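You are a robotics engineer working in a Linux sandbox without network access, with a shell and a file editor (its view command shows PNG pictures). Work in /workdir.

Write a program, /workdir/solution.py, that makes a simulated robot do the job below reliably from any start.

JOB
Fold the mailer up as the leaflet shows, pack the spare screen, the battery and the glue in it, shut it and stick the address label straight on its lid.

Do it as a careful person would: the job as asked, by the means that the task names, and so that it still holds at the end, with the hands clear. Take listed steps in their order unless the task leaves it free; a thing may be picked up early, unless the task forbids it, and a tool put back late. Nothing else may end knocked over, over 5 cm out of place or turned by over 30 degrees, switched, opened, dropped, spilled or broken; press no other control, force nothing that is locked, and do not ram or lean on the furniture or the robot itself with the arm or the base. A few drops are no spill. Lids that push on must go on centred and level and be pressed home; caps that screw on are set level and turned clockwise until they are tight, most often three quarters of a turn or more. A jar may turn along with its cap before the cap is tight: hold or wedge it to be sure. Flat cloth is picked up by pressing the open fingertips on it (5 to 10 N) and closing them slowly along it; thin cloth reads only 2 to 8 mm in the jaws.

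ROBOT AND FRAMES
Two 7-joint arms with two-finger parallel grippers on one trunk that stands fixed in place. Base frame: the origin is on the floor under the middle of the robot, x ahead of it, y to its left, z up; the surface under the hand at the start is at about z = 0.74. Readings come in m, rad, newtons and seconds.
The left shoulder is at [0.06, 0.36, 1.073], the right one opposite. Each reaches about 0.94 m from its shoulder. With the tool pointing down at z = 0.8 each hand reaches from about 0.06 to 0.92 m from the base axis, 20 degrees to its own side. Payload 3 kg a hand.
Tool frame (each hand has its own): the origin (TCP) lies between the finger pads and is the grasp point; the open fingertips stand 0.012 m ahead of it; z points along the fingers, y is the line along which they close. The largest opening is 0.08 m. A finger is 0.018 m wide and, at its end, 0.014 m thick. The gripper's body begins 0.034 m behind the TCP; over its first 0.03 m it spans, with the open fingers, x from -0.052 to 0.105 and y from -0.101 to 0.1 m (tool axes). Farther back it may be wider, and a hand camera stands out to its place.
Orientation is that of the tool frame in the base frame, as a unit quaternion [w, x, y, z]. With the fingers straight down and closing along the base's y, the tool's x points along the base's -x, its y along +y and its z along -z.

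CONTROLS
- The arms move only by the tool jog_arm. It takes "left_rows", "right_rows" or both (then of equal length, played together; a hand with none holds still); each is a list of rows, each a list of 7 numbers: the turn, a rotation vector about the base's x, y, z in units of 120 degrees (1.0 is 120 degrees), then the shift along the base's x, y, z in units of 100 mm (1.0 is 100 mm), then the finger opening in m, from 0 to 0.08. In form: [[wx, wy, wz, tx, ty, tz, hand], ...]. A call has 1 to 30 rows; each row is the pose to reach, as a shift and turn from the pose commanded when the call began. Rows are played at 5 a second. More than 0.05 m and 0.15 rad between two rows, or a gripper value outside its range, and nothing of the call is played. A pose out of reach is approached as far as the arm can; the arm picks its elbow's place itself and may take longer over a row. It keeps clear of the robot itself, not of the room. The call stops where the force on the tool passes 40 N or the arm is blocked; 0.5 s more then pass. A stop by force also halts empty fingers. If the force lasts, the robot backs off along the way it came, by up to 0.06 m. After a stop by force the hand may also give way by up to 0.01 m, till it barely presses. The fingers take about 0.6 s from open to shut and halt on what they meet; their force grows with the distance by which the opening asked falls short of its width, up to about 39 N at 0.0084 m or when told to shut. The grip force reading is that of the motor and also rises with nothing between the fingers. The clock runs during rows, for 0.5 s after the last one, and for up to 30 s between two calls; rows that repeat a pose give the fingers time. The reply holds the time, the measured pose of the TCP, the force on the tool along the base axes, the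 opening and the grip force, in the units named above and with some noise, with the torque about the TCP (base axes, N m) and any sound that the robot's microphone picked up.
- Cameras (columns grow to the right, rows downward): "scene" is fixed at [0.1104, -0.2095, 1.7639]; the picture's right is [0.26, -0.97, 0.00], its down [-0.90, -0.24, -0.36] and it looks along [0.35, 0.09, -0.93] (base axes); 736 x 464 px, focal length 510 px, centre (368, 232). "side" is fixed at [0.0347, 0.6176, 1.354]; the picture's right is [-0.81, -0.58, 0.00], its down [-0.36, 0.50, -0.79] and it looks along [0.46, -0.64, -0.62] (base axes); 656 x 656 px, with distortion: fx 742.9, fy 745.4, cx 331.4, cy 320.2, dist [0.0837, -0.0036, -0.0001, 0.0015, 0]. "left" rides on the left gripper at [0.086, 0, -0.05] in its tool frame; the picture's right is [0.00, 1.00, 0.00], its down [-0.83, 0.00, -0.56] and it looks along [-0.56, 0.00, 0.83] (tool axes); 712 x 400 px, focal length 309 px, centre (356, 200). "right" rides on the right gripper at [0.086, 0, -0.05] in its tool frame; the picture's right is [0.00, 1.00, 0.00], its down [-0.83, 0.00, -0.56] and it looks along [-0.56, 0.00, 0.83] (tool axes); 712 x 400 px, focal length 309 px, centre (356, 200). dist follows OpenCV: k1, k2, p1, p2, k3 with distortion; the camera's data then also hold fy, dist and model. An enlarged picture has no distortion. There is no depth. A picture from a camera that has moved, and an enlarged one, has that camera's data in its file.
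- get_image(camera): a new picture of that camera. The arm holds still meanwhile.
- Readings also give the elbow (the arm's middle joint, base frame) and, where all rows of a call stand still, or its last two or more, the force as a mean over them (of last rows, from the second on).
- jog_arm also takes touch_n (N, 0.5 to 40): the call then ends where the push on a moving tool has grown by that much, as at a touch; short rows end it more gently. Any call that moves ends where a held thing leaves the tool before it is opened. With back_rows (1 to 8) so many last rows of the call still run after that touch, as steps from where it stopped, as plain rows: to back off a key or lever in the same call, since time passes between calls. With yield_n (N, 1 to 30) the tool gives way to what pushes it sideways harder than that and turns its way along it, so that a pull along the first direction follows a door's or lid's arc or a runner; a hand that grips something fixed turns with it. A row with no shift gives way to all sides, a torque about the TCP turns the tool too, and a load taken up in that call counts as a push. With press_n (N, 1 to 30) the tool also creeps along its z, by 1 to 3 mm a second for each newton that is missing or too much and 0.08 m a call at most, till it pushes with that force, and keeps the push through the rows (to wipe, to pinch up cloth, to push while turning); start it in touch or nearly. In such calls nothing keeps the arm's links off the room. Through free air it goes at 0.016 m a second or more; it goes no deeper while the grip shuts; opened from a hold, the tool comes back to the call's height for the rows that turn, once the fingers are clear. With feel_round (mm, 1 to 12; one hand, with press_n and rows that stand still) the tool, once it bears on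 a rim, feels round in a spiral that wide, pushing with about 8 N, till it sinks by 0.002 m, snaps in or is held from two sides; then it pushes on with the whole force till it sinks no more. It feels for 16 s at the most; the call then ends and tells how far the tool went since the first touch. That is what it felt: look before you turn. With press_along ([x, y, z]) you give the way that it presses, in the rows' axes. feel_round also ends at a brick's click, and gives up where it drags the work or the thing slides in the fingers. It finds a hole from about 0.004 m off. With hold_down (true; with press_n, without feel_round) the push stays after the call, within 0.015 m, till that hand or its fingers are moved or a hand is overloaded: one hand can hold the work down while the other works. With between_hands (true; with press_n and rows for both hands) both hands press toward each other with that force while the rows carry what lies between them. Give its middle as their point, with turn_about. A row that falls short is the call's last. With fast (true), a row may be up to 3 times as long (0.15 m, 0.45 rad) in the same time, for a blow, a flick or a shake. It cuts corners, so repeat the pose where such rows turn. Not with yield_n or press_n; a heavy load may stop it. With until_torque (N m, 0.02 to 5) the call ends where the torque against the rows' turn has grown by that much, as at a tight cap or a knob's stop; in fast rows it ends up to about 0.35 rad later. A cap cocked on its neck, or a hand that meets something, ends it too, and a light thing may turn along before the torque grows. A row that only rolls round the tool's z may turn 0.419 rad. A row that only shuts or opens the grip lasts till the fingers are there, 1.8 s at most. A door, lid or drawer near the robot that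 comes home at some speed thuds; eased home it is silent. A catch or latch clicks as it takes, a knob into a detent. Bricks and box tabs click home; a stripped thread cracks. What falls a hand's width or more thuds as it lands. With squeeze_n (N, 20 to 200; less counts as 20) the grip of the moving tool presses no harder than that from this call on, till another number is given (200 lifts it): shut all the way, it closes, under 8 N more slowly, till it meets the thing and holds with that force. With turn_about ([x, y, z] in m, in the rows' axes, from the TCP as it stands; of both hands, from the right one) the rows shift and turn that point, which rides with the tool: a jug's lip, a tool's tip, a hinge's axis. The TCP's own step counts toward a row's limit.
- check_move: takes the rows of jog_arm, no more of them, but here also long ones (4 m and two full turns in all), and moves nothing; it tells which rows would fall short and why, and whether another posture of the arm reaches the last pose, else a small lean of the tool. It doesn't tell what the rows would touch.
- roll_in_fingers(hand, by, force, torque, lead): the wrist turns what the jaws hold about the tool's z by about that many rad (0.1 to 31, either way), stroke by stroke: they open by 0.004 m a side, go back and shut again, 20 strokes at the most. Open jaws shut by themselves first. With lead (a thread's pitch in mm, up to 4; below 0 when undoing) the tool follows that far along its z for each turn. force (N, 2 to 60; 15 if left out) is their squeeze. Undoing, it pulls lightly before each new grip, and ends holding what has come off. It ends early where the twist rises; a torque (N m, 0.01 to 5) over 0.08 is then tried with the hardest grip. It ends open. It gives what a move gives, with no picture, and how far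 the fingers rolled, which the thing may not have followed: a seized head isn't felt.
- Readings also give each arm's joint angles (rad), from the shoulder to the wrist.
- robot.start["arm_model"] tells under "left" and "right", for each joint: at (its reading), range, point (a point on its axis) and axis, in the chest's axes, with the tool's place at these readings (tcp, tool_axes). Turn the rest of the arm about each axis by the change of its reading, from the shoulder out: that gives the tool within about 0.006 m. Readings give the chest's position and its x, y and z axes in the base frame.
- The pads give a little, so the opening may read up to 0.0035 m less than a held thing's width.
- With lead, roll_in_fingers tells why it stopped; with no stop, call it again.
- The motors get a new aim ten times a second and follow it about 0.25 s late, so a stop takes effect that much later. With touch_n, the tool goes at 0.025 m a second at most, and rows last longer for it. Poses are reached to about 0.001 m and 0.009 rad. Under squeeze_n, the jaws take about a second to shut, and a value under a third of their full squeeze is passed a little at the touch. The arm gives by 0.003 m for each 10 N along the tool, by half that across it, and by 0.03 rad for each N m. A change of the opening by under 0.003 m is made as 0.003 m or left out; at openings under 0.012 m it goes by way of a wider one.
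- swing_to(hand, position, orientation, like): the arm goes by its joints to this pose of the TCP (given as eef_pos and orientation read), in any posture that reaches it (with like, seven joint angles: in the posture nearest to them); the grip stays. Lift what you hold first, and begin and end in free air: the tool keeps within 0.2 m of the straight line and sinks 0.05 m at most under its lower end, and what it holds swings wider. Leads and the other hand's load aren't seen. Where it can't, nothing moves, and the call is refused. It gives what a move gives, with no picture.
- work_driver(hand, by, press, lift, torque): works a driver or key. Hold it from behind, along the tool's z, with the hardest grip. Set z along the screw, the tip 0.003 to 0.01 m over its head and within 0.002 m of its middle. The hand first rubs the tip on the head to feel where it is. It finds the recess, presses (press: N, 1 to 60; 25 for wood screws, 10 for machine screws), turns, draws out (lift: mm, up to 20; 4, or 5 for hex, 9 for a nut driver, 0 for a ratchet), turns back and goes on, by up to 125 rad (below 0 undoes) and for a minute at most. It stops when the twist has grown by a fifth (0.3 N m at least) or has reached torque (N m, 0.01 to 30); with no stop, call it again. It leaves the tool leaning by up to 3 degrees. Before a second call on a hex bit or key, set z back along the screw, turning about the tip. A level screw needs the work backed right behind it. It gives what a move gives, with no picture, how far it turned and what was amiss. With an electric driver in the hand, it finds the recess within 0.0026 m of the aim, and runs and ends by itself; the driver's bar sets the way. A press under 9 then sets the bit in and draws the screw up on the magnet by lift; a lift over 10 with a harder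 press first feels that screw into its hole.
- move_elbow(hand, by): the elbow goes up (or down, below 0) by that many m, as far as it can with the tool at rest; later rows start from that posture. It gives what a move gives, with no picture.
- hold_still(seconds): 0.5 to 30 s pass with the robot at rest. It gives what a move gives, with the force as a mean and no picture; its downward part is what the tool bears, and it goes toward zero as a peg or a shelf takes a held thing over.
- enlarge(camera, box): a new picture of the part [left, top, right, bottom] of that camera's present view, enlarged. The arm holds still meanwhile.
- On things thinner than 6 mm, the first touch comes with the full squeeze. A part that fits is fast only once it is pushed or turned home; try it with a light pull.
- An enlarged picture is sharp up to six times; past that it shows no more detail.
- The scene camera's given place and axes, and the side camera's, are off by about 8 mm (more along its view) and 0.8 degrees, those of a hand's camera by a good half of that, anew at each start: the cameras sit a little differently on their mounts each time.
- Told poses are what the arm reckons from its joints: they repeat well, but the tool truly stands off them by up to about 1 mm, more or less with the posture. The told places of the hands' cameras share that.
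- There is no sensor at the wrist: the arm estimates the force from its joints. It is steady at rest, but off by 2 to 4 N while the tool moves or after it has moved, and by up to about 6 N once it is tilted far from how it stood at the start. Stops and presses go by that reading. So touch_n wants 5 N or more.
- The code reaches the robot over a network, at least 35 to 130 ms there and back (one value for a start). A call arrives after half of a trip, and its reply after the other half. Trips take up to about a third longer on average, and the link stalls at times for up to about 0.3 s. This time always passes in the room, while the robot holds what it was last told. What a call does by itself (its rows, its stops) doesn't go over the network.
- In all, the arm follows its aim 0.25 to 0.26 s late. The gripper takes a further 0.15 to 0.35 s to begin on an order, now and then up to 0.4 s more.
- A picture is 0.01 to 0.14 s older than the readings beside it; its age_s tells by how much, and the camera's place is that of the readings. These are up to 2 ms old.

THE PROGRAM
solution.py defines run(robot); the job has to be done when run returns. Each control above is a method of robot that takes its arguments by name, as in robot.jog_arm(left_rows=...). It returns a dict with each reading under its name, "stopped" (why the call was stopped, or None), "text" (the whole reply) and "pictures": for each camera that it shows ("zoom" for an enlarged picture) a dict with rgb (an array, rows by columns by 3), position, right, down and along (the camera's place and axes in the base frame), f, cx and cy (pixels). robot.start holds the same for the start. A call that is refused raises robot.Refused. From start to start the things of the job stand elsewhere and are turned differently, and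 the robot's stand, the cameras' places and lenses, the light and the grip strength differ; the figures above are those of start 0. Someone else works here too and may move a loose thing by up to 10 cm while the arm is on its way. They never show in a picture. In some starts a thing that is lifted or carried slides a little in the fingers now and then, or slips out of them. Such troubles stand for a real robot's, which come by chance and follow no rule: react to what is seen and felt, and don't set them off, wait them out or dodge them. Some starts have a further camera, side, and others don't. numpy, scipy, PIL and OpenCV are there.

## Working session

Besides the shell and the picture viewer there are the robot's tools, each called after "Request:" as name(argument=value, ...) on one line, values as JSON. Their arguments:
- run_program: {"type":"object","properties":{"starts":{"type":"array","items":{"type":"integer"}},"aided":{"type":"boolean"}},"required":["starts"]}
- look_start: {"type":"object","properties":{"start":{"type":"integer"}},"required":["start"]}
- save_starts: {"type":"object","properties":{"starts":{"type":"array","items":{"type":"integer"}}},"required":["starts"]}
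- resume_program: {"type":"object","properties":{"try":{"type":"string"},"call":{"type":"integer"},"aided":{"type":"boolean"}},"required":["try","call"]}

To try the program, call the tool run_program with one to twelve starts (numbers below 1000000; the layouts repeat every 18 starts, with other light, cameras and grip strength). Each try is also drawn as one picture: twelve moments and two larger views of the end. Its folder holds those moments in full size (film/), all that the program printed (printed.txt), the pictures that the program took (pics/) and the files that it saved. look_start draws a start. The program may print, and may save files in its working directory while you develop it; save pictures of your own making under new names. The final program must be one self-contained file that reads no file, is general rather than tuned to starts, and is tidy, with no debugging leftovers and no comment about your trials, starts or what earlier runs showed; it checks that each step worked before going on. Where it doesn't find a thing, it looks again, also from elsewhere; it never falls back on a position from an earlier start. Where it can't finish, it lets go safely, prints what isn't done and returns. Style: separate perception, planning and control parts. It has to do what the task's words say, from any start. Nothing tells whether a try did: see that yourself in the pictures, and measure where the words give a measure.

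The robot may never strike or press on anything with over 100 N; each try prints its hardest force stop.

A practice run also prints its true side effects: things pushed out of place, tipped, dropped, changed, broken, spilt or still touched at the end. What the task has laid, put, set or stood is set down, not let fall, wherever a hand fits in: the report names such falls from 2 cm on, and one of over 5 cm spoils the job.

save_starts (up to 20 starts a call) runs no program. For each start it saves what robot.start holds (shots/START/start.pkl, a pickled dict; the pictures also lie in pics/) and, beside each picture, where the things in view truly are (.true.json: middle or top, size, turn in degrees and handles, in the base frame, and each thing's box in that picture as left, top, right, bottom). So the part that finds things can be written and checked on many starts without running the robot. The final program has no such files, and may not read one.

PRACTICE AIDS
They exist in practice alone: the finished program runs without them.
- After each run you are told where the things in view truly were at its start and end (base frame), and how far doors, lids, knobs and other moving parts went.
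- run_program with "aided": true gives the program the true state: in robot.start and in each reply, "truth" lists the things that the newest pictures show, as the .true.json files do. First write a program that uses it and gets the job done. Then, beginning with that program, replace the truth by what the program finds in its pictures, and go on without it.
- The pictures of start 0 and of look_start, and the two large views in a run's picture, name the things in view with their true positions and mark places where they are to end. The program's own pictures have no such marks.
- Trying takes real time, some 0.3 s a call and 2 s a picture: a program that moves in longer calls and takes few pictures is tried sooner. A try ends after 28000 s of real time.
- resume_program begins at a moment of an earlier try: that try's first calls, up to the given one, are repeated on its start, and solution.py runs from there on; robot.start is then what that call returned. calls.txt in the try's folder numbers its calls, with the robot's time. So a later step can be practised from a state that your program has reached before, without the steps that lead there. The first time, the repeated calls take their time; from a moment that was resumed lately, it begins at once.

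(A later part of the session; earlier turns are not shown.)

```bash
cd /workdir; cat src/a_geometry.py src/b_model.py src/d1_layout.py
```

```text
"""Folds a mailer from its flat blank, packs it, shuts it and sticks the address label on its lid.

Lengths are in mm and angles in degrees. The world frame is the robot's base frame, raised to the table top.
The mailer's frame lies in the middle of its floor, with x toward its right wall and y toward its back wall.
"""
import contextlib
import itertools
import re
from collections import namedtuple
from functools import partial

import cv2
import numpy as np
from scipy import ndimage, stats
from scipy.spatial.transform import Rotation

# ======================================================================================================
# Geometry
# ======================================================================================================

EX, EY, EZ = np.eye(3)
TABLE_TOP = np.array([0.0, 0.0, 0.74])
HANDS = ('left', 'right')
OTHER = {'left': 'right', 'right': 'left'}
SIGN = {'left': -1, 'right': 1}


class Trouble(Exception):
    """A step has gone wrong."""


def vec(*values):
    return np.array(values, float)


def sin(angle):
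    return np.sin(np.radians(angle))


def cos(angle):
    return np.cos(np.radians(angle))


def norm(v):
    return float(np.linalg.norm(v))


def unit(v):
    return np.asarray(v, float) / norm(v)


def wrap(angle, period=360):
    return (angle + period / 2) % period - period / 2


def turn(axis, angle=1.0):
    """The rotation by angle * |axis| about axis."""
    return cv2.Rodrigues(np.radians(angle * np.asarray(axis, float)))[0]


def turn_between(a, b):
    """The rotation vector that takes the axes a to the axes b."""
    return np.degrees(Rotation.from_matrix(b @ a.T).as_rotvec())


def heading(angle):
    return vec(cos(angle), sin(angle), 0)


def lean(toward, angle):
    return EZ * cos(angle) + unit(toward) * sin(angle)


def rectangle(x0, x1, y0, y1):
    return [(x0, y0), (x1, y0), (x1, y1), (x0, y1)]


class Pose(namedtuple('Pose', 'tip axes opening')):
    """A hand in the world: the point between its fingertips, its tool axes and its opening."""

    def moved(self, shift):
        return self._replace(tip=self.tip + shift)

    def opened(self, opening):
        return self._replace(opening=opening)


class Frame:
    """An upright frame on the table. Mirrored in x, it lets one routine serve either side of the mailer."""

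    def __init__(self, x=0.0, y=0.0, yaw=0.0, mirror=1):
        self.origin, self.yaw = vec(x, y, 0), yaw
        self.axes = turn(EZ, yaw) @ np.diag([mirror, 1.0, 1.0])

    def side(self, hand):
        return Frame(*self.origin[:2], self.yaw, SIGN[hand])

    def point(self, p):
        return np.asarray(p, float) @ self.axes.T + self.origin

    def local(self, p):
        return (np.asarray(p, float) - self.origin) @ self.axes

    def pose(self, tip, up, camera, opening):
        """up leads from the fingertips to the wrist, camera to the side on which the hand's camera rides."""
        z = -self.axes @ unit(up)
        x = self.axes @ camera
        x = unit(x - z * (x @ z))
        return Pose(self.point(tip), np.c_[x, np.cross(z, x), z], opening)

    def shift(self, pose, *by):
        return pose.moved(self.axes @ vec(*by))


WORLD = Frame()


# ======================================================================================================
# Models of the things
# ======================================================================================================

class Part:
    """An upright prism. A panel of the mailer also hangs from a parent, by a crease through a point along an axis."""

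    def __init__(self, corners, height, parent=None, crease=None, axis=None):
        self.corners, self.height = np.array(corners, float), height
        self.parent, self.crease, self.axis = parent, crease, axis
        points, tangents = [], []
        for a, b in zip(self.corners, np.roll(self.corners, -1, axis=0)):
            count = int(norm(b - a) / 6) + 1
            points += [a + (b - a) * (k + 0.5) / count for k in range(count)]
            tangents += [unit(b - a)] * count
        self.edge, self.tangent = np.pad(points, ((0, 0), (0, 1))), np.pad(tangents, ((0, 0), (0, 1)))
        self.solid = np.array([(x, y, z) for z in (0, height) for x, y in self.corners])


CARD = 3.0


def blank_panels():
    def panel(corners, parent, crease, axis, flip=(1, 1)):
        return Part(np.array(corners) * flip, CARD, parent, vec(*crease, CARD / 2), vec(*axis, 0))

    panels = {
        'floor': Part(rectangle(-88, 88, -49, 49), CARD),
        'front': panel(rectangle(-86.5, 86.5, -113, -49), 'floor', (0, -49), (-1, 0)),
        'back': panel(rectangle(-86.5, 86.5, 49, 114), 'floor', (0, 49), (1, 0)),
        'lid': panel(rectangle(-78.5, 78.5, 114, 208.5), 'back', (0, 114), (1, 0)),
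        'tuck': panel([(-73, 208.5), (73, 208.5), (73, 248), (67, 261), (52, 267.5), (-52, 267.5), (-67, 261),
                       (-73, 248)], 'lid', (0, 208.5), (1, 0))}
    ear = [(85, 52.6), (126, 52.6), (130, 57), (130, 97), (106, 112), (85, 113)]
    lining = [(160.1, -47), (222.5, -43), (222.5, -9.5), (225.5, -9.5), (225.5, 9.5), (222.5, 9.5), (222.5, 43),
              (160.1, 47)]
    wing = [(77, 118), (90, 120), (105, 129), (120, 142), (134, 158), (134, 184), (77, 204)]
    for side, s in SIGN.items():
        for name, corners, parent, x, flip_y in (
                ('wall', rectangle(88.4, 153.1, -50.5, 50.5), 'floor', 88.4, 1),
                ('rim', rectangle(153.1, 160.1, -47.5, 47.5), side + ' wall', 153.1, 1),
                ('lining', lining, side + ' rim', 160.1, 1),
                ('front ear', ear, 'front', 85, -1),
                ('back ear', ear, 'back', 85, 1),
                ('wing', wing, 'lid', 77, 1)):
            panels[f'{side} {name}'] = panel(corners, parent, (x * s, 0), (0, -s), (s, flip_y))
    return panels


class Thing(dict):
    """Where a thing lies: its x, y, yaw and perhaps z, and the angles of its creases under the panels' names."""

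    def __init__(self, parts, state):
        super().__init__({name: 0.0 for name, part in parts.items() if part.parent}, **state)
        self.parts = parts

    def but(self, changes):
        return Thing(self.parts, {**self, **changes})

    def at(self, frame):
        return self.but(dict(x=frame.origin[0], y=frame.origin[1], yaw=frame.yaw))

    @property
    def frame(self):
        return Frame(self['x'], self['y'], self['yaw'])

    def placed(self):
        """The axes and the origin of every part, in the world."""
        places = {}
        for name, part in self.parts.items():
            if part.parent is None:
                places[name] = turn(EZ, self['yaw']), vec(self['x'], self['y'], self.get('z', 0))
            else:
                axes, origin = places[part.parent]
                folded = axes @ turn(part.axis, self[name])
                places[name] = folded, origin + (axes - folded) @ part.crease
        return places

    def spot(self, name, *point):
        axes, origin = self.placed()[name]
        return axes @ vec(*point) + origin

    def solids(self):
        return [self.parts[name].solid @ axes.T + origin for name, (axes, origin) in self.placed().items()]

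    def outline(self):
        return np.vstack([self.parts[name].edge @ axes.T + origin for name, (axes, origin) in self.placed().items()])


def block(length, width, height, y=0.0):
    return {'body': Part(rectangle(-length / 2, length / 2, y - width / 2, y + width / 2), height)}


def fingers(hand):
    """The corners of two solids that amply hold the fingers of a hand."""
    corners = np.array([(x, hand.opening / 2 + y, z) for x in (-14, 14) for y, z in ((-4, 4), (19, 4), (-4, -46), (34, -46))])
    return [hand.tip + (corners * (1, side, 1)) @ hand.axes.T for side in (1, -1)]


def side_angles(side, wall, rim, lining):
    return {side + ' wall': wall, side + ' rim': rim, side + ' lining': lining}


# A side wall is locked, or it has sprung back from there, or it has hardly been lifted.
SIDE_STATES = ((90, 90, 90), (43, 25, 45), (70, 60, 60), (20, 15, 35), (2, 5, 60), (2, 5, 20), (0, 0, 8))
PANELS = blank_panels()
BLANK = Thing(PANELS, dict(x=0.0, y=0.0, yaw=0.0))
ITEM_SIZES = {'spare screen': (132, 58, 16), 'battery': (85, 48, 16), 'glue': (115, 24, 18)}
ITEM_COLOURS = {'spare screen': 'orange', 'battery': 'blue', 'glue': 'pale'}
LABEL = block(60, 85, 0)
LABEL_END = block(60, 25, 0, y=30)
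FEEDER_HEIGHT = 75
FEEDER = block(120, 118, FEEDER_HEIGHT, y=40)


# ======================================================================================================
# Planning: where to work
# ======================================================================================================

SHOULDERS = {'left': vec(60, 360, 333), 'right': vec(60, -360, 333)}
OUTWARD = {'left': EY, 'right': -EY}
HAND_OUTLINE = np.array([(x, y * side, 0) for side in (1, -1)
                         for x, y in ((18, 103), (-18, 103), (28, 60), (-28, 60), (65, 22), (105, 22), (-55, 22))])


def area(*rectangles):
    return {str(bounds): Part(rectangle(*bounds), 0) for bounds in rectangles}


# The front and back walls are raised with the blank lying crosswise, so that each hand has one end of it on its
# own side; the rest is done with the front wall toward the robot. These areas hold the blank and the hands.
CROSSWISE_AREA = area((-230, 230, -55, 55), (-135, 135, -240, 270), (-100, 105, 270, 400))
SQUARE_AREA = area((-360, 360, -45, 30), (-290, 290, -110, 110), (-220, 220, 0, 190), (-130, 130, 0, 250))


def wrist(hand, pose):
    """The wrist as seen from the shoulder."""
    return pose.tip - 219 * pose.axes[:, 2] - SHOULDERS[hand]


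def reach_margin(hand, pose):
    """How far the wrist is from being too near the shoulder or too far from it."""
    span = norm(wrist(hand, pose))
    return min(span - 315, 775 - span)


def kept_from_shoulder(hand, pose, span):
    """The pose, moved outward on the level if that is needed to keep the wrist so far from the shoulder."""
    x, y, z = wrist(hand, pose)
    lack = np.sqrt(max(0, span ** 2 - z ** 2)) - np.hypot(x, y)
    return pose.moved(max(0, lack) * unit((x, y, 0)))


def hand_room(table, pose):
    return table.room(pose.tip + HAND_OUTLINE @ pose.axes.T)


def work_places(table):
    """The two places of the mailer, as the areas that the work takes up there."""
    def best(parts, yaw, footing, wish, wrists):
        def cost(place):
            room = table.room(outline + (*place, 0))
            span = min(norm(turned.frame.point(point) + (*place, 0) - SHOULDERS[hand]) for hand, point in wrists.items())
            return (8 * max(0, 20 - room) + 30 * max(0, 3 - room) + 10 * max(0, 295 - span) + norm(np.subtract(place, wish))
                    + 20 * max(0, -table.support(turned.frame.point([footing]) + (*place, 0))))

        turned = Thing(parts, dict(x=0, y=0, yaw=yaw))
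        outline = turned.outline()
        x, y = min(itertools.product(range(390, 680, 10), range(-120, 220, 10)), key=cost)
        return turned.but(dict(x=x, y=y))

    return (best(CROSSWISE_AREA, 0, (-218, 0, 0), (470, -30), {'left': (0, 320, 220), 'right': (0, -200, 220)}),
            best(SQUARE_AREA, -90, (0, -75, 0), (470, 20), {hand: (200 * SIGN[hand], -150, 205) for hand in HANDS}))


def offset_from(mailer, place):
    """How far the mailer is from a place; a degree counts as 3 mm."""
    return max(norm(mailer.frame.origin - place.frame.origin), 3 * abs(wrap(mailer['yaw'] - place['yaw'])))


def plan_route(mailer, place, table):
    """Frames that lead to a place: a shift to where there is room to turn, the turn and another shift."""
    start, goal = mailer.frame, place.frame
    outline = start.local(mailer.outline())[::2]
    change = wrap(goal.yaw - start.yaw)

    def route(via, change):
        stops = [vec(*start.origin[:2], start.yaw), vec(*via, start.yaw), vec(*via, start.yaw + change),
                 vec(*goal.origin[:2], start.yaw + change)]
        return [start] + [Frame(*values) for a, b in zip(stops, stops[1:])
                          for values in np.linspace(a, b, int(norm((b - a) * (1, 1, 3)) / 15) + 2)[1:]]

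    def cost(frames):
        crowding = sum(max(0, 20 - table.room(frame.point(outline))) for frame in frames)
        overhang = sum(max(0, 60 - table.support(frame.point([(0, 30, 0)]))) for frame in frames)
        return crowding + overhang + 3 * len(frames)

    vias = [start.origin[:2]] + [goal.origin[:2] + (x, y) for x in range(-120, 91, 30) for y in range(-90, 151, 30)]
    return min((route(via, change) for via in vias), key=cost)


# The flat blank is carried between two closed hands, each with its fingertips in an inside corner of the outline.
CORNER_PAIRS = [((130 * s, 50.5), (-130 * s, -50.5)) for s in (1, -1)] + [((73 * s, 208.5), (-130 * s, -50.5)) for s in (1, -1)]
SHOVES = [((130, 50.5), -EX), ((-130, 50.5), EX), ((0, -113), EY), ((0, 267.5), -EY)]
CAMERA_SIDES = (EX, EY, -EX, -EY)


def corner_pose(frame, corner, camera, z=1.7, gap=0.7):
    half = vec(9, 13.3) if camera[0] else vec(13.3, 9)
    return frame.pose((*(corner + np.sign(corner) * (half + gap)), z), EZ, camera, 0)


def corner_margins(hand, corner, camera, route, table):
    """How amply a hand can keep its fingertips in a corner, at each frame of a route."""
    poses = [corner_pose(frame, corner, camera) for frame in route]
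    return np.array([min(reach_margin(hand, pose), hand_room(table, pose) - 10, table.support([pose.tip]) - 15,
                         (pose.axes[:, 0] @ OUTWARD[hand] - cos(100)) * 200) for pose in poses])


def plan_corner_grip(route, table):
    """The corner and the camera's side for each hand that last for the longest part of the route, and that part."""
    options = []
    for pair in CORNER_PAIRS + [pair[::-1] for pair in CORNER_PAIRS]:
        apart = np.array([(frame.axes[1, :2] @ unit(np.subtract(*pair)) - cos(52)) * 200 for frame in route])
        if apart[0] < -10:
            continue
        choices = [[(corner, camera, corner_margins(hand, corner, camera, route, table)) for camera in CAMERA_SIDES]
                   for hand, corner in zip(HANDS, pair)]
        for left, right in itertools.product(*choices):
            margins = np.minimum.accumulate(np.min([apart, left[2], right[2]], axis=0))
            options.append((margins, {'left': left[:2], 'right': right[:2]}))
    for slack in (0, 10):
        margins, grip = max(options, key=lambda option: ((option[0] > -slack).sum(), np.minimum(option[0], 40).mean()))
        count = (margins > -slack).sum()
        if count >= min(5, len(route)):
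            return grip, route[:count]
    return None


def plan_shove(mailer, place, table):
    """Where two hands find no room, one pushes the blank straight on toward its middle, to where they do."""
    start, options = mailer.frame, []
    outline = start.local(mailer.outline())
    for (corner, way), length, hand, camera in itertools.product(SHOVES, (40, 60, 90), HANDS, CAMERA_SIDES):
        route = [Frame(*start.point(way * ahead)[:2], start.yaw) for ahead in range(0, length + 1, 10)]
        margin = min(corner_margins(hand, corner, camera, route, table).min(), table.support([route[-1].origin]) - 50,
                     (table.room(route[-1].point(outline)) - 5) / 3, start.point((*corner, 0)) @ OUTWARD[hand] + 50)
        if margin > -10:
            options.append((norm(route[-1].origin - place.frame.origin) - 3 * min(margin, 20), {hand: (corner, camera)}, route))
    for _, grip, route in sorted(options, key=lambda option: option[0]):
        if plan_corner_grip(plan_route(mailer.at(route[-1]), place, table), table):
            return grip, route
    raise Trouble('there is no way to get hold of the blank')


def footprint(item, fingers_too=False):
    """Points all over the ground under an item, and with that the ground that the fingers need to take it."""
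    length, width = item.parts['body'].corners.max(axis=0) + (0, 28 * fingers_too)
    return item.frame.point(list(itertools.product(np.linspace(-length, length, 9), np.linspace(-width, width, 7), [0])))


def plan_parking(item, offset, others, busy, table):
    """A place for an item that is clear of the busy areas, and where a hand fits over its middle and `offset` beside that."""
    chart, neighbours = table.distance_from(busy), table.distance_from(others)

    def cost(place):
        ground, way = footprint(place), np.sign(place['yaw'] - 45)
        poses = [place.frame.pose((way * along, 0, 80), EZ, EX * way, 0) for along in (0, offset)]
        margins = (table.read(chart, ground) - 20, table.support(ground) - 12, min(hand_room(table, pose) for pose in poses) - 25,
                   min(reach_margin('left', pose) for pose in poses) - 20, table.read(neighbours, footprint(place, True)) - 10,
                   table.read(neighbours, ground) - 35)
        return (-20 * np.minimum(margins, 0).sum() - np.minimum(margins, 30).sum()
                + norm(place.frame.origin - item.frame.origin) / 20)

    return min((item.but(dict(x=x, y=y, yaw=yaw)) for x in range(300, 821, 20) for y in range(200, 661, 20)
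                for yaw in (0, 90)), key=cost)
```

```bash
cd /workdir; cat src/d2_poses.py src/e_rig.py
```

```text
# ======================================================================================================
# Planning: the poses of the hands
# ======================================================================================================

FINGER = 13.3
HOME_POSTURE = (0.2, 0.0, 0.0, 2.3, 0.0, 0.9, -1.4)


def home_pose(hand):
    return WORLD.pose(vec(450, 0, 330) + 270 * OUTWARD[hand], EZ, OUTWARD[hand], 80)


def survey_pose(hand, shift=0.0):
    return WORLD.pose(vec(380 + shift, 0, 450) + (300 + shift) * OUTWARD[hand], lean(EX, 10), -EX, 80)


def look_pose(hand, mailer, ahead=0):
    """High beside the mailer, with the camera looking in at it."""
    low, high = (-80, 350) if hand == 'left' else (-250, 170)
    middle = np.clip(mailer.frame.point((0, 25, 0)), (400, low, 0), (600, high, 0))
    return WORLD.pose(middle + 175 * OUTWARD[hand] + vec(ahead, 0, 300), EZ, OUTWARD[hand], 80)


def jaw(frame, point, tilt, opening, out=EX, camera=-EY, inner=False, forward=0):
    """Jaws that close along `out` and lean that way. The point is the tip of the outer finger's pad, or with
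    `inner` that of the inner finger's back."""
    nod = turn(EX, forward)
    across = nod @ (out * cos(tilt) - EZ * sin(tilt))
    distance = -opening / 2 - FINGER if inner else opening / 2
    return frame.pose(vec(*point) - across * distance, nod @ lean(out, tilt), nod @ camera, opening)


def nose(frame, point, out, tilt=0):
    """Both fingertips side by side, with their inner edges at the point."""
    across = out * cos(tilt) - EZ * sin(tilt)
    return frame.pose(vec(*point) + 8.5 * across, lean(out, tilt), across, 60)


def fingertip(frame, point, up, camera, opening, along, ahead):
    """A hand with a given spot of its tips at the point: `ahead` toward the camera and `along` the jaws.
    It is raised as far as the tips need to clear flat card."""
    up = unit(up)
    camera = unit(camera - up * (up @ camera))
    pose = frame.pose(vec(*point) - camera * ahead - np.cross(up, camera) * along, up, camera, opening)
    lowest = pose.tip[2] - abs(pose.axes[2, :2]) @ (9, opening / 2 + FINGER)
    return pose.moved(max(0, CARD + 1.5 - lowest) * EZ)


class EndWalls:
    """The front wall is worked by the right hand; the tuck flap, and the back wall by way of it, by the left."""

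    def __init__(self, mailer):
        self.mailer, self.frame = mailer, mailer.frame.side('left')

    def front(self, y, z, tilt=2.5):
        return jaw(self.frame, (22, y, z), tilt, 80, -EY, EX)

    def back(self, y, z, tilt=2.5):
        return jaw(self.frame, (0, y, z), tilt, 80, EY, -EX)

    def front_stop(self, y, z):
        return nose(self.frame, (0, y, z), -EY)

    def back_stop(self, y, z):
        return nose(self.frame, (0, y, z), EY)

    def hold(self, z):
        return Side(self.mailer, 'left').hold_flat(z)

    @staticmethod
    def level(z):
        """The lean that keeps the idle finger just over the card while the working one is at height z."""
        return max(-10, np.degrees(np.arcsin((3.5 - z) / (80 if z < 3.5 else 93))))

    def front_lift(self, angle, squeeze):
        z = 0.5 + (64 - squeeze) * sin(angle)
        return self.front(-46 - (67 - squeeze) * cos(angle), z - 1, self.level(z))

    def tuck_lift(self, angle, squeeze):
        z = 0.5 + (59 - squeeze) * sin(angle)
        return self.back(205.5 + (62 - squeeze) * cos(angle), z - 2.5, self.level(z))

    def front_fold(self, angle):
        """Nearly upright while the wall is low, so as not to lift the mailer by it."""
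        tilt = np.interp(angle, (70, 115), (8, 28))
        edge, slope = BLANK.but({'front': angle}).spot('front', 0, -113, 0), max(angle, 90 - tilt)
        return nose(self.frame, (0, edge[1] + 10 * cos(slope), max(5, edge[2] - 10 * sin(slope))), -EY, tilt)

    def back_fold(self, angle):
        give = np.clip(0.8 * angle, 0, 8)
        angles = {'back': angle, 'lid': give, 'tuck': self.mailer['tuck'] + 0.35 * give}
        edge, slope = BLANK.but(angles).spot('tuck', 0, 267.5, 0), max(sum(angles.values()), 68)
        return nose(self.frame, (0, edge[1] - 12 * cos(slope), max(8, edge[2] - 12 * sin(slope))), EY, 22)

    def back_press(self, angle, radius=55):
        """On the outer face of the back wall, or further out on the lid."""
        return nose(self.frame, BLANK.but({'back': angle}).spot('back', 0, 49 + radius, 0), EY, 22)


class Side:
    """The poses in which a hand works on its own side of the mailer. x leads outward on that side."""
    BACK_EAR_SWEEP = ((140, 45, 30), (125, 33, 30), (112, 22, 31), (100, 16, 33), (86, 14, 35), (73, 14, 37), (64, 19, 38), (54, 29, 38))
    # Ways of the fingers at a side wall, all at one y: x and z, the lean, the opening and the lean toward the robot.
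    AHEAD_OF_WING = -16
    SCOOP_FROM_TABLE = ((228, 12, 8, 0), (215, 19, 15, 0), (205, 34, 26, 0), (193, 50, 38, 0))
    SCOOP_OVER = ((178, 64, 45, 0), (157, 76, 45, 25), (132, 86, 45, 50))
    WALL_UP = ((148, 43, 45, 50), (122, 44, 45, 50), (105, 46, 45, 50), (91, 48, 45, 48))
    LINING_DOWN = ((91, 47, 30, 43, 3), (90.5, 48, 15, 39, 6), (90.3, 50, 3, 36, 8))
    BACKING = (91, 50, 55, 50)
    BACKING_OFF = ((100, 45, 50, 80), (190, 35, 45, 80), (230, 120, 20, 80))
    # The wing's angle, and the place of the fingertips along the lid's x and z. It allows for the lid giving way.
    WING_STROKE = np.array([(-15, 117, -31.4), (0, 117, -19.4), (10, 119.3, -2), (20, 119, 16), (30, 116.9, 31),
                            (50, 110.1, 46), (70, 97.2, 51), (90, 82.7, 48), (110, 65.8, 42), (130, 53.8, 34.2),
                            (150, 45.5, 26.9)])

    def __init__(self, mailer, hand):
        self.mailer, self.frame = mailer, mailer.frame.side(hand)

    def shift(self, pose, *by):
        return self.frame.shift(pose, *by)

    def hold_flat(self, z):
        """Over the lining of a side wall that still lies flat."""
        return nose(self.frame, (178, 0, z + 17 * sin(15)), EX, 15)

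    def on_ear(self, wall, angle, radius, height):
        """A point on the outer face of an ear."""
        shape = BLANK.but({wall: min(self.mailer[wall], 88), f'right {wall} ear': angle})
        return shape.spot(f'right {wall} ear', 85 + radius, (49 + height) * (1 if wall == 'back' else -1), 0)

    def front_ear(self, angle):
        radius, height, forward, ahead = (np.interp(angle, (15, 60, 80, 105, 150), values) for values in (
            (36, 36, 34, 31, 34), (19, 22, 26, 32, 32), (0.33, 0.33, 0.3, 0.15, 0), (-8.5, -8.5, -8.5, 8.5, 8.5)))
        return fingertip(self.frame, self.on_ear('front', angle, radius, height), vec(0.42, -forward, 1), -EY, 0, -FINGER, ahead)

    def back_ear(self, angle):
        """Between the open jaws, for the hand's body to stay in front of the wing."""
        return fingertip(self.frame, self.on_ear('back', angle, 37, 22), vec(0.58, -0.1, 1), EX, 80, 40, -8.5)

    def back_ear_sweep(self, *point):
        return fingertip(self.frame, point, vec(0.4, -0.55, 1), -EY, 0, -FINGER, 0)

    def at_end(self, x, z, tilt=4, opening=54):
        """The outer finger's pad at the tab on the end of the lining."""
        return jaw(self.frame, (x, -3, z), tilt, opening)

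    def lining_lift(self, angle, squeeze):
        return self.at_end(156.5 + (69 - squeeze) * cos(angle), (69 - squeeze) * sin(angle))

    def scoop(self, x, z, tilt, opening):
        return jaw(self.frame, (x, self.AHEAD_OF_WING, z), tilt, opening, inner=True)

    def claw(self, x, z, tilt, opening, forward=0):
        """The outer finger stands the wall up while the inner one turns the lining down."""
        return jaw(self.frame, (x, self.AHEAD_OF_WING, z), tilt, opening, forward=forward)

    def pinch(self, z, opening):
        return self.claw(85 + opening / 2, z, 0, opening, 8)

    def tuck_grip(self, opening, lift=0, slant=0, **angles):
        shape = BLANK.but({name: angles.get(name, self.mailer[name]) for name in ('back', 'lid', 'tuck')})
        up = shape.placed()['tuck'][0] @ heading(90 - slant)
        return self.frame.pose(shape.spot('tuck', 65 * sin(slant), 243.5 + lift, CARD / 2), up, EX, opening)

    def wing_push(self, angle):
        shape = BLANK.but({'back': 90, 'lid': self.mailer['lid']})
        axes = shape.placed()['lid'][0]
        x, z = (np.interp(angle, self.WING_STROKE[:, 0], self.WING_STROKE[:, k]) for k in (1, 2))
        return self.frame.pose(shape.spot('lid', x, 171, z), axes @ lean(EX, 62), axes @ lean(-EX, 28), 0)

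    def rim_hold(self, depth):
        return self.frame.pose(vec(90, 0, 68) - lean(EX, 42) * depth, lean(EX, 42), EX, 60)

    def label_pin(self, z):
        return fingertip(self.frame, (0, 30, z), vec(0.4, 0.85, 1), EY, 0, -FINGER, 8.5)

    def label_press(self, *point):
        return self.frame.pose(point, EZ, EX, 0)

    def label_watch(self):
        return self.frame.pose((135, 85, 160), EZ, EX, 80)


def over_box(frame, x, y, z, opening):
    return frame.pose((x, y, z), EZ, -EX, opening)


def lid_swing(frame, lid, tuck, back=0):
    """The front finger's back on the tuck flap: it swings the lid over and keeps the flap turned in."""
    point = BLANK.but({'back': 90, 'lid': lid, 'tuck': tuck}).spot('tuck', 0, 251.5 - FINGER * (lid + tuck >= 90), -back)
    return over_box(frame, -5, point[1] + 25 + FINGER * (lid + tuck < 90), point[2], 50)


class Grasp(namedtuple('Grasp', 'way offset pitch')):
    """Across an item, 7 mm deep, with the camera toward one of its ends and the fingers `offset` that way."""

    def pose(self, item, lift, opening):
        height = item.get('z', 0) + item.parts['body'].height - 7 + lift
        return item.frame.pose((self.way * self.offset, 0, height), lean(EX * self.way, self.pitch), EX * self.way, opening)


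ANY_OFFSET = (0, 15, -15, 28, -28)


def plan_grasp(item, offsets, others, table, pitches=(0, 15, -15, 28, -28)):
    """The best of the grasps whose fingers come down clear of the other items, or None."""
    def clear(grasp):
        ground = [(grasp.way * grasp.offset + x, side * (width + y), 0) for x in (-12, 12) for y in (8, 18, 28) for side in (1, -1)]
        return table.read(neighbours, item.frame.point(ground)) > 2

    def cost(grasp):
        pose = grasp.pose(item, 0, 0)
        strain = max(0, -pose.axes[:, 0] @ unit(vec(-0.3, 1, 0)))
        return (max(0, 10 - reach_margin('left', pose)) + max(0, 5 - hand_room(table, pose)) / 2 + 100 * strain
                + abs(grasp.pitch) / 10 + abs(grasp.offset) / 4)

    width, neighbours = item.parts['body'].corners[:, 1].max(), table.distance_from(others)
    return min(filter(clear, itertools.starmap(Grasp, itertools.product((1, -1), offsets, pitches))), key=cost, default=None)


# The items are stacked in this order. They are held near one end and tilted, for the hand to stay clear of the walls.
Stowage = namedtuple('Stowage', 'floor roll pitch offset')
STOWAGE = {'spare screen': Stowage(3, 0, 22, 54), 'battery': Stowage(19, 3, 12, 30), 'glue': Stowage(35, 5, 0, 0)}


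def stow_pose(frame, name, opening, lift=0):
    floor, roll, pitch, offset = STOWAGE[name]
    axes, half = turn(EX, roll) @ turn(EY, pitch), vec(*ITEM_SIZES[name]) / 2
    middle = vec(0, 0, floor + 0.5 + lift + abs(axes[2]) @ half)
    return frame.pose(middle + axes @ vec(-offset, 0, half[2] - 7), axes[:, 2], -axes[:, 0], opening)


# The places of the fingertips along the label and over the table, and their opening. In the pinch, the lower pad
# follows the arc on which the label's free end bends up, so that it does not shove the label back.
LABEL_PINCH = ((-24, 71, 40), (-22.7, 79.2, 34), (-24.2, 84, 27), (-24.2, 88.1, 19), (-23.3, 90.2, 12), (-26.3, 87, 0))
LABEL_PEEL = ((-20, 100, 0), (-5, 120, 0), (10, 140, 0), (15, 150, 0))
LABEL_LAYING = ((-12, 145, 0), (-10, 124, 0), (-15, 108, 0), (-22.5, 93, 0))
LID_TOP = 67.5


def label_grip(frame, swivel, y, z, opening):
    """The jaws hold the label's free end at a slope. The hand is swivelled outward in the plane of its pads."""
    axes = turn(EX, -45) @ turn(EZ, swivel)
    return frame.pose((0, y, z), axes @ -EY, axes @ -EX, opening)


def off_plane(pose):
    """The angle by which the right hand points to the left of its arm's plane."""
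    x, y, _ = wrist('right', pose)
    return np.degrees(np.arcsin(unit((-y, x, 0)) @ pose.axes[:, 2])) - 5


def leaning_posture(pose):
    """For the right hand to point away from the robot, its forearm has to be rolled one way or the other."""
    return (0.0, 0.2, -0.1, 2.4, 2.0, 0.7, -0.7) if off_plane(pose) > 0 else (0.0, 0.4, 0.7, 2.4, -2.0, 0.7, -2.2)


def plan_swivel(feeder, mailer):
    """A swivel that keeps the wrist away from the shoulder, and the forearm's roll away from its ends."""
    def strain(frame, swivel, way):
        poses = [label_grip(frame, swivel, *at) for at in way]
        return max(max(0, 10 - reach_margin('right', pose)) + max(0, 22 - abs(off_plane(pose))) for pose in poses)

    return min(range(-15, 56, 5), key=lambda swivel: (
        strain(feeder, swivel, LABEL_PINCH) + strain(mailer, swivel, LABEL_LAYING) + abs(swivel - 10) / 6))


def corrected(used, wanted, seen):
    """Working in the frame `used` has put a thing where it is `seen`. In this frame it will come where it is wanted."""
    return Frame(*wanted.point(seen.local(used.origin))[:2], used.yaw + wrap(wanted.yaw - seen.yaw))


# ======================================================================================================
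# Control: the arms
# ======================================================================================================

class Rig:
    """Moves the hands through poses and takes pictures."""
    TIP_AHEAD = 12.0
    MAX_ROWS = 30
    GIVE = vec(0.15, 0.15, 0.3)     # mm for each newton, along the tool's axes

    def __init__(self, robot):
        self.robot = robot
        self.reply = robot.hold_still(seconds=0.5)
        self.aim = {hand: self.measured(hand) for hand in HANDS}
        self.clicks = 0

    def measured(self, hand):
        w, x, y, z = self.reply[hand + '_orientation']
        axes = Rotation.from_quat([x, y, z, w]).as_matrix()
        tcp = (np.array(self.reply[hand + '_eef_pos']) - TABLE_TOP) * 1000
        return Pose(tcp + self.TIP_AHEAD * axes[:, 2], axes, np.clip(self.reply[hand + '_opening'] * 1000, 0, 80))

    def force(self, hand):
        return np.array(self.reply[hand + '_contact_force'])

    def tcp(self, pose):
        return pose.tip - self.TIP_AHEAD * pose.axes[:, 2]

    def rows(self, hand, path):
        start = self.aim[hand]
        return [[*map(float, turn_between(start.axes, pose.axes) / 120),
                 *map(float, (self.tcp(pose) - self.tcp(start)) / 100), float(pose.opening) / 1000] for pose in path]

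    def sampled(self, hand, poses, step):
        """The way through the poses, cut into pieces that are short enough for one row each."""
        path, last = [], self.aim[hand]
        for pose in poses:
            spin = turn_between(last.axes, pose.axes)
            count = max(1, int(np.ceil(max(norm(pose.tip - last.tip) / step, norm(spin) / 7) - 1e-9)))
            span = min(335, norm(wrist(hand, last)), norm(wrist(hand, pose)))
            path += [kept_from_shoulder(hand, Pose(last.tip + (pose.tip - last.tip) * part, turn(spin, part) @ last.axes, pose.opening), span)
                     for part in np.linspace(0, 1, count + 1)[1:]]
            last = pose
        return path

    def move(self, step=32, carrying=False, **named):
        """Takes a list of poses for either hand or both, and options of jog_arm."""
        paths = {hand: self.sampled(hand, named.pop(hand), step) for hand in HANDS if hand in named}
        count = max(map(len, paths.values()))
        paths = {hand: path + path[-1:] * (count - len(path)) for hand, path in paths.items()}
        interruptions = 0
        while any(paths.values()):
            rows = {hand + '_rows': self.rows(hand, path[:self.MAX_ROWS]) for hand, path in paths.items()}
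            self.jog(**rows, **named)
            self.clicks += 'click' in self.reply['text']
            short = max(norm(self.measured(hand).tip - path[:self.MAX_ROWS][-1].tip) for hand, path in paths.items())
            stopped = self.reply['stopped'] or ('out of reach' in self.reply['text'] and short > 8 and 'out of reach')
            if stopped:
                paths = self.after_stop(paths)
                interruptions += 1
                jolted = [hand for hand in HANDS if hand not in paths and f'({hand} hand)' in stopped]
                if interruptions > 4 or not (jolted or ('left the tool' in stopped and not carrying)):
                    raise Trouble('a move was cut short: ' + re.split('[;]| [(]the ', stopped)[0])
                for hand in jolted:
                    self.press_again(hand)
                continue
            for hand, path in paths.items():
                self.aim[hand] = path[:self.MAX_ROWS][-1]
                paths[hand] = path[self.MAX_ROWS:]

    def jog(self, **arguments):
        try:
            self.reply = self.robot.jog_arm(**arguments)
        except self.robot.Refused as refusal:
            raise Trouble(f'a move was refused: {refusal}') from refusal

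    def after_stop(self, paths):
        """Reckons the aims from where the hands stand and how they are loaded. Returns what is left of the paths."""
        for hand in paths:
            here = self.measured(hand)
            self.aim[hand] = here.moved(-here.axes @ (self.GIVE * (self.force(hand) @ here.axes)))
        done = min(range(min(self.MAX_ROWS, *map(len, paths.values()))),
                   key=lambda i: sum(norm(path[i].tip - self.aim[hand].tip) for hand, path in paths.items()))
        return {hand: path[done:] for hand, path in paths.items()}

    def press_again(self, hand):
        """A hand that holds the work down gives way at a jolt. This brings it back."""
        aim = self.aim[hand]
        self.after_stop({hand: [aim]})
        self.go(hand, aim, step=1.5)

    def go(self, hand, *poses, **options):
        return self.move(**{hand: list(poses)}, **options)

    def push(self, hand, *poses, **options):
        """Moves as far as the hand gets. Returns how far short of the last pose it has stopped."""
        with contextlib.suppress(Trouble):
            self.go(hand, *poses, **options)
        return norm(self.aim[hand].tip - poses[-1].tip)

    def feel(self, hand, *poses, **options):
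        """Moves gently, till the hand touches something."""
        return self.push(hand, *poses, touch_n=8, step=5, **options)

    def swing(self, hand, pose, like):
        """Goes to a pose by the joints, in the posture nearest to `like`. Returns whether it has got there."""
        x, y, z, w = map(float, Rotation.from_matrix(pose.axes).as_quat())
        try:
            self.reply = self.robot.swing_to(hand=hand, position=list(map(float, self.tcp(pose) / 1000 + TABLE_TOP)),
                                             orientation=[w, x, y, z], like=list(like))
        except self.robot.Refused:
            return False
        self.aim[hand] = self.measured(hand) if self.reply['stopped'] else pose.opened(self.aim[hand].opening)
        return not self.reply['stopped']

    def set_jaws(self, hand, opening, **options):
        self.go(hand, self.aim[hand].opened(opening), **options)

    def wait(self, seconds):
        self.reply = self.robot.hold_still(seconds=seconds)

    def picture(self, camera):
        return self.robot.get_image(camera=camera)['pictures'][camera]
```

```bash
cd /workdir; sed -n 1,360p src/f_job.py
```

```text
# ======================================================================================================
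# Control: the job
# ======================================================================================================

CREASE_TIME = 15
HOVER = 150
TRIES = 6

# place is where the mailer has to be for the step; done judges by the last look; needs are steps that every try rests on.
Step = namedtuple('Step', 'name place done action needs', defaults=[()])


class Job:
    def __init__(self, robot):
        self.rig = Rig(robot)
        self.cameras = {hand: Camera() for hand in HANDS}
        self.mailer = self.label = self.table = self.crosswise = self.square = None
        self.items, self.views, self.unsure, self.busy = {}, [], [], []
        self.lid_home = self.label_pressed = False

    # ---- Looking

    def view(self, hand):
        return View(self.rig.picture(hand), self.cameras[hand], self.rig.measured(hand))

    def travel(self, **poses):
        """Brings the hands straight up, then to the poses."""
        rig = self.rig
        rig.move(**{hand: [rig.aim[hand].moved(EZ * max(0, min(pose.tip[2], 260) - rig.aim[hand].tip[2])), pose]
                    for hand, pose in poses.items()})

    def go_home(self, *hands):
        """The arms' postures drift as they work, so every step begins from the same one."""
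        rig = self.rig
        with contextlib.suppress(Trouble):
            self.travel(**{hand: rig.aim[hand].moved(EZ * max(0, 280 - rig.aim[hand].tip[2])).opened(80) for hand in hands})
        astray = [hand for hand in hands if not rig.swing(hand, home_pose(hand), HOME_POSTURE)]
        for hand in astray[::-1] + astray:
            rig.push(hand, home_pose(hand))
            rig.swing(hand, home_pose(hand), HOME_POSTURE)

    def look_from(self, poses):
        self.travel(**poses)
        return [self.view(hand) for hand in poses]

    def look(self):
        """Finds the mailer again, with the angles of the creases that have been worked since the last look."""
        self.go_home(*HANDS)
        for shift in ((0, 0, 0), (-50, 0, 60), (50, 0, 60)):
            self.views = []
            for ahead in (-110, 110):
                poses = {hand: look_pose(hand, self.mailer, ahead * SIGN[hand]).moved(vec(*shift)) for hand in HANDS}
                self.views += self.look_from(poses)
            mailer = (track(self.mailer, self.views, self.unsure)
                      or track(self.mailer, self.views, surprises(self.mailer) + self.unsure))
            if mailer is not None:
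                self.mailer, self.unsure = mailer, []
                self.travel(**{hand: home_pose(hand) for hand in HANDS})
                return
        raise Trouble('the mailer is not to be seen')

    def expect(self, name, angle, low, high):
        """Notes how a crease should stand after the step at hand, and the span in which it is to be looked for."""
        self.expect_one_of([{name: angle}] + [{name: other} for other in range(low, high + 1, 5)])

    def expect_one_of(self, options):
        self.mailer = self.mailer.but(options[0])
        self.unsure.append(options)

    def survey(self):
        """Finds everything, and learns from the blank how the cameras sit on the hands."""
        views = []
        for shift in (0, 80, -60):
            views += self.look_from({hand: survey_pose(hand, shift) for hand in HANDS})
            blank = find_blank(views)
            if blank is None:
                continue
            views += self.look_from({hand: look_pose(hand, blank) for hand in HANDS})
            self.mailer, share = refine(blank, views, dict(x=20, y=20, yaw=5), cameras=list(self.cameras.values()))
            left_views = [view for view in views if view.camera is self.cameras['left']]
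            self.items = {name: find_item(name, left_views) for name in ITEM_SIZES}
            self.label = find_label(views)
            if share > 0.6 and None not in (self.label, *self.items.values()):
                self.table = Table(views, [self.mailer, *self.items.values()], Thing(FEEDER, self.label))
                self.crosswise, self.square = work_places(self.table)
                return
        raise Trouble('not all of the things are to be seen')

    # ---- Making room

    def make_room(self):
        """Sets aside the items that lie where the blank or the hands will go."""
        self.busy = [self.crosswise, self.square]
        for start, place in ((self.mailer, self.crosswise), (self.mailer.but(self.crosswise), self.square)):
            shape = start if place is self.crosswise else Thing(area((-230, 230, -70, 110)), start)
            self.busy += map(shape.at, plan_route(shape, place, self.table))
        chart = self.table.distance_from(self.busy)
        for _ in range(8):
            in_the_way = [name for name, item in self.items.items() if self.table.read(chart, item.outline()) < 12]
            if not in_the_way:
                return
            self.attempt(self.set_aside, max(in_the_way, key=lambda name: (bool(self.grasp(name, [0])), self.items[name]['y'])))
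            self.find_items()
        raise Trouble('the items could not be moved out of the way')

    def set_aside(self, name):
        """Parks an item, or else the neighbour that leaves no room for the fingers beside it."""
        if not self.grasp(name, ANY_OFFSET):
            origin = self.items[name].frame.origin
            name = sorted(self.items, key=lambda other: norm(self.items[other].frame.origin - origin))[1]
        place = plan_parking(self.items[name], STOWAGE[name].offset, self.others(name), self.busy, self.table)
        with self.holding(name, ANY_OFFSET) as grasp:
            self.set_down(name, place, plan_grasp(place, [grasp.offset], self.others(name), self.table, [grasp.pitch]) or grasp)

    # ---- Handling the items

    def others(self, name):
        return [item for other, item in self.items.items() if other != name]

    def grasp(self, name, offsets):
        return plan_grasp(self.items[name], offsets, self.others(name), self.table)

    def update(self, name, seen):
        """Notes where an item is seen. Returns how far it has moved."""
        item = self.items[name]
        self.items[name] = seen.but({'yaw': item['yaw'] + wrap(seen['yaw'] - item['yaw'], 180)})
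        return offset_from(self.items[name], item)

    def find_items(self):
        """Finds the items again, near where they were. Only when three views have not shown that, anywhere."""
        self.go_home(*HANDS)
        missing, views = set(self.items), []
        for shift in (0, 80, -60):
            views += self.look_from({'left': survey_pose('left', shift)})
            for name in sorted(missing):
                seen = find_item(name, views, self.table, self.items[name])
                if seen is None and len(views) == 3:
                    seen = find_item(name, views, self.table)
                if seen is not None:
                    self.update(name, seen)
                    missing.remove(name)
            if not missing:
                return
        raise Trouble(f'the {missing.pop()} is not to be seen')

    def lies_within(self, name, distance):
        """Looks from where the hand is whether an item still lies about where it did."""
        seen = find_item(name, [self.view('left')], self.table, self.items[name], least=0.4)
        return seen is not None and self.update(name, seen) < distance

    def holds(self, name):
        return -6 < self.rig.measured('left').opening - ITEM_SIZES[name][1] < 3

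    def take(self, name, offsets):
        """Comes down on an item in stages, looking at each, for someone may move it meanwhile."""
        rig, opening = self.rig, min(80, ITEM_SIZES[name][1] + 24)
        for _ in range(4):
            grasp = self.grasp(name, offsets)
            if grasp is None:
                break
            self.go_home('left')
            if all(rig.push('left', grasp.pose(self.items[name], lift, 80)) < 3 and self.lies_within(name, distance)
                   for lift, distance in ((HOVER, 30), (70, 15))):
                rig.go('left', grasp.pose(self.items[name], 22, opening))
                if rig.feel('left', grasp.pose(self.items[name], 0, opening)) < 3:
                    rig.set_jaws('left', 0, squeeze_n=20)
                    if self.holds(name):
                        return grasp
                    rig.set_jaws('left', opening)
            self.find_items()
        raise Trouble(f'the {name} could not be picked up')

    @contextlib.contextmanager
    def holding(self, name, offsets):
        """Picks an item up. If something goes wrong while it is still in the hand, it is put back."""
        grasp = self.take(name, offsets)
        place = self.items[name]
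        try:
            self.carry(name, grasp.pose(place, 28, 0))
            yield grasp
        except Trouble:
            if self.holds(name) and self.rig.aim['left'].opening < ITEM_SIZES[name][1]:
                height = max(115, self.rig.aim['left'].tip[2])
                self.carry(name, *[pose.moved(EZ * (height - pose.tip[2])).opened(0)
                                   for pose in (self.rig.aim['left'], grasp.pose(place, 0, 0))])
                self.set_down(name, place, grasp)
            raise

    def carry(self, name, *poses):
        try:
            self.rig.go('left', *poses, carrying=True)
            if not self.holds(name):
                raise Trouble(f'the {name} has slipped')
        finally:
            self.items[name] = self.items[name].but(dict(zip('xy', self.rig.aim['left'].tip)))

    def set_down(self, name, place, grasp):
        self.carry(name, grasp.pose(place, 28, 0))
        self.rig.feel('left', grasp.pose(place, 0.5, 0), carrying=True)
        self.items[name] = place
        self.let_go(ITEM_SIZES[name][1] + 12)
        self.rig.go('left', grasp.pose(place, HOVER, 80))

    def let_go(self, opening):
        self.rig.set_jaws('left', opening)
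        self.rig.wait(0.5)
        self.rig.go('left', self.rig.aim['left'].moved(30 * EZ))

    # ---- Moving the mailer

    def bring_to(self, place):
        """Leaves the mailer where it is if that is near enough; else brings it well within that."""
        slack = 25 if all(map(self.locked, HANDS)) else np.clip(self.table.room(place.outline()), 12, 25)
        for tolerance in [slack] + [12] * 6 + [25] * 5:
            if offset_from(self.mailer, place) < tolerance:
                return
            self.attempt(self.carry_by_tuck if self.mailer['back'] > 50 else self.carry_by_corners, place)
            self.look()
        raise Trouble('the mailer could not be brought to its place')

    def carry_by_corners(self, place):
        grip, route = (plan_corner_grip(plan_route(self.mailer, place, self.table), self.table)
                       or plan_shove(self.mailer, place, self.table))

        def move(frame, *levels, **options):
            self.rig.move(**{hand: [corner_pose(frame, *grip[hand], z, gap) for z, gap in levels] for hand in grip}, **options)

        move(route[0], (120, 8), (12, 8))
        move(route[0], (4, 7), (1.8, 5), (1.8, 0.7), step=3)
        for frame in route[1:]:
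            move(frame, (1.8, 0.7), step=16, touch_n=14)
            self.mailer = self.mailer.at(frame)
        move(route[-1], (2, 4), (20, 6), (100, 6))

    def carry_by_tuck(self, place):
        rig, hand = self.rig, 'left' if self.mailer['y'] > 220 else 'right'
        route = plan_route(self.mailer, place, self.table)
        plans = [Side(self.mailer.at(frame), hand) for frame in route]
        rig.go(OTHER[hand], home_pose(OTHER[hand]).moved(-150 * OUTWARD[hand]))
        rig.go(hand, plans[0].tuck_grip(60, 80), plans[0].tuck_grip(60))
        rig.go(hand, plans[0].tuck_grip(0), squeeze_n=200)
        rig.go(hand, *[plan.tuck_grip(0) for plan in plans], step=16)
        self.mailer = self.mailer.at(route[-1])
        rig.go(hand, plans[-1].tuck_grip(60))
        rig.go(hand, plans[-1].tuck_grip(60, 80))

    # ---- Front and back walls

    def crease_front(self):
        """Lifts the front wall off the table by friction, pushing on its edge against the other hand."""
        rig, plan = self.rig, EndWalls(self.mailer)
        rig.move(left=[plan.back_stop(276, 130), plan.back_stop(276, 5)],
                 right=[plan.front(-125, 130, 20), plan.front(-123, 8)])
        rig.move(left=[plan.back_stop(275, 0.3), plan.back_stop(265, 0.3)], right=[plan.front(-120, 0)], step=2)
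        rig.go('right', plan.front(-101, -0.3), step=3)
        self.expect('front', 15, 0, 60)
        rig.go('right', *[plan.front_lift(angle, 12 - angle / 14) for angle in range(4, 49, 4)])
        rig.go('right', *[plan.front_lift(*at) for at in ((45, 2), (33, -3), (20, -6))], plan.front(-125, 20, 10), step=20)
        rig.move(left=[plan.back_stop(275, 40)], right=[plan.front(-128, 60, 10)])

    def crease_tuck(self):
        rig, plan = self.rig, EndWalls(self.mailer)
        rig.move(left=[plan.back(285, 130, 15), plan.back(278, 8)],
                 right=[plan.front_stop(-125, 130), plan.front_stop(-119, 6)])
        rig.go('right', plan.front_stop(-111, 4), step=3)
        rig.go('left', plan.back(274, 0.5), plan.back(264, 0), plan.back(251, -2), step=3)
        self.expect('tuck', 15, 0, 60)
        self.expect('front', self.mailer['front'], 0, 60)
        rig.go('left', *[plan.tuck_lift(angle, 16.5 - angle / 9) for angle in range(4, 49, 4)])
        rig.go('left', *[plan.tuck_lift(*at) for at in ((45, 2), (33, -3), (20, -6))], plan.back(280, 20, 10), step=20)
        rig.move(left=[plan.back(280, 60, 10)], right=[plan.front_stop(-125, 40)])

    def press_wall_down(self, hand, wall, pose_at):
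        """Card springs back by two fifths, so a wall that is to stand upright is pressed nearly flat."""
        self.expect(wall, 90, 0, 90)
        self.expect_one_of([{f'{side} {wall} ear': -angle for side in HANDS} for angle in (20, 40, 0)])
        for angle, seconds in ((148, 3), (155, CREASE_TIME)):
            self.rig.go(hand, pose_at(angle), step=2)
            self.rig.wait(seconds)

    def fold_back(self):
        """Swings the back wall over with the lid as the lever, then slides down the lid to press on the wall."""
        rig, plan = self.rig, EndWalls(self.mailer)
        start = self.mailer['back'] - 2
        outside = plan.frame.shift(plan.back_fold(start), 0, 15, 0)
        rig.move(left=[outside.moved(100 * EZ), outside.moved(12 * EZ)], right=[plan.hold(150), plan.hold(8)])
        rig.move(left=[outside], right=[plan.hold(-5)], step=3)
        self.expect('lid', 3, -10, 20)
        rig.go('left', *map(plan.back_fold, np.linspace(start, 118, 22)))
        rig.go('left', *[plan.back_press(128, radius) for radius in (150, 100, 55)], step=15)
        self.press_wall_down('left', 'back', plan.back_press)
        rig.go('left', *[plan.back_press(*at) for at in ((145,), (120,), (118, 100), (116, 150))],
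               *map(plan.back_fold, (110, 95, 80)), step=20)
        rig.move(left=[plan.frame.shift(plan.back_fold(80), 0, 60, 40)], right=[plan.hold(60)])

    def fold_front(self):
        rig, plan = self.rig, EndWalls(self.mailer)
        start = min(self.mailer['front'], 85) - 3
        outside = plan.frame.shift(plan.front_fold(start), 0, -12, 0)
        rig.move(left=[plan.hold(260), plan.hold(8)], right=[outside.moved(100 * EZ), outside.moved(12 * EZ)])
        rig.move(left=[plan.hold(-5)], right=[outside], step=3)
        rig.go('right', *map(plan.front_fold, np.linspace(start, 135, 22)))
        self.press_wall_down('right', 'front', plan.front_fold)
        rig.go('right', *map(plan.front_fold, range(155, 70, -10)))
        rig.move(left=[plan.hold(60)], right=[rig.aim['right'].moved(60 * EZ)])

    # ---- Ears

    def hold_down(self, hand):
        plan = Side(self.mailer, hand)
        self.rig.go(hand, plan.hold_flat(110), plan.hold_flat(8))
        self.rig.go(hand, plan.hold_flat(-4), step=3)

    def fold_front_ear(self, hand):
        rig, plan = self.rig, Side(self.mailer, hand)
        self.hold_down(OTHER[hand])
        start = min(self.mailer[hand + ' front ear'], 20) - 20
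        rig.go(hand, plan.shift(plan.front_ear(start), 0, -20, 90), plan.front_ear(start))
        self.expect(hand + ' front ear', 87, -40, 95)
        self.expect('front', 80, 70, 90)
        rig.go(hand, *map(plan.front_ear, np.linspace(start, 152, 20)), step=12)
        rig.wait(CREASE_TIME)
        rig.go(hand, *map(plan.front_ear, range(135, 59, -15)), plan.shift(plan.front_ear(60), 40, 0, 40), step=20)

    def fold_back_ear(self, hand):
        """The wing leaves little room, so the ear is first bent half way and then swept in from the front."""
        rig, plan = self.rig, Side(self.mailer, hand)
        self.hold_down(OTHER[hand])
        start = min(self.mailer[hand + ' back ear'], 10) - 10
        behind = plan.back_ear(start)
        rig.go(hand, plan.shift(behind, 70, 0, 130), plan.shift(behind, 55, 0, 45), plan.shift(behind, 30, 3, 3), behind)
        self.expect(hand + ' back ear', 86, -40, 95)
        self.expect(hand + ' front ear', -29, -40, 95)
        self.expect('back', 80, 70, 90)
        rig.go(hand, *map(plan.back_ear, np.linspace(start, 64, 12)), step=12)
        rig.wait(12)
        sweep = [plan.back_ear_sweep(*point) for point in plan.BACK_EAR_SWEEP]
        rig.go(hand, *map(plan.back_ear, (50, 35, 20)), plan.shift(plan.back_ear(20), 40, 0, 20), step=20)
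        rig.go(hand, plan.back_ear_sweep(175, 45, 45), sweep[0])
        rig.go(hand, *sweep[1:], step=12)
        rig.wait(CREASE_TIME)
        rig.go(hand, *sweep[-2:1:-1], plan.back_ear_sweep(150, 20, 60), plan.back_ear_sweep(190, 10, 120), step=20)

    def straighten_front(self):
        """A crease has some play, and folding the ears leaves the wall at the low end of it."""
        rig, plan = self.rig, EndWalls(self.mailer)
        outside = plan.front_fold(self.mailer['front'] - 15)
        self.hold_down('left')
        rig.go('right', outside.moved(100 * EZ), outside)
        self.expect('front', 89, 70, 95)
        rig.go('right', plan.front_fold(85), plan.front_fold(95), plan.front_fold(95), plan.front_fold(85), outside, step=4)

    def straighten_back(self):
        """Nudges the tuck flap with the pad of one finger or the other."""
        rig, plan, start = self.rig, Side(self.mailer, 'left'), self.mailer['back']
        self.hold_down('right')
        rig.go('left', plan.tuck_grip(40, 70, 38), plan.tuck_grip(40, 0, 38))
        self.expect_back_wall()
```

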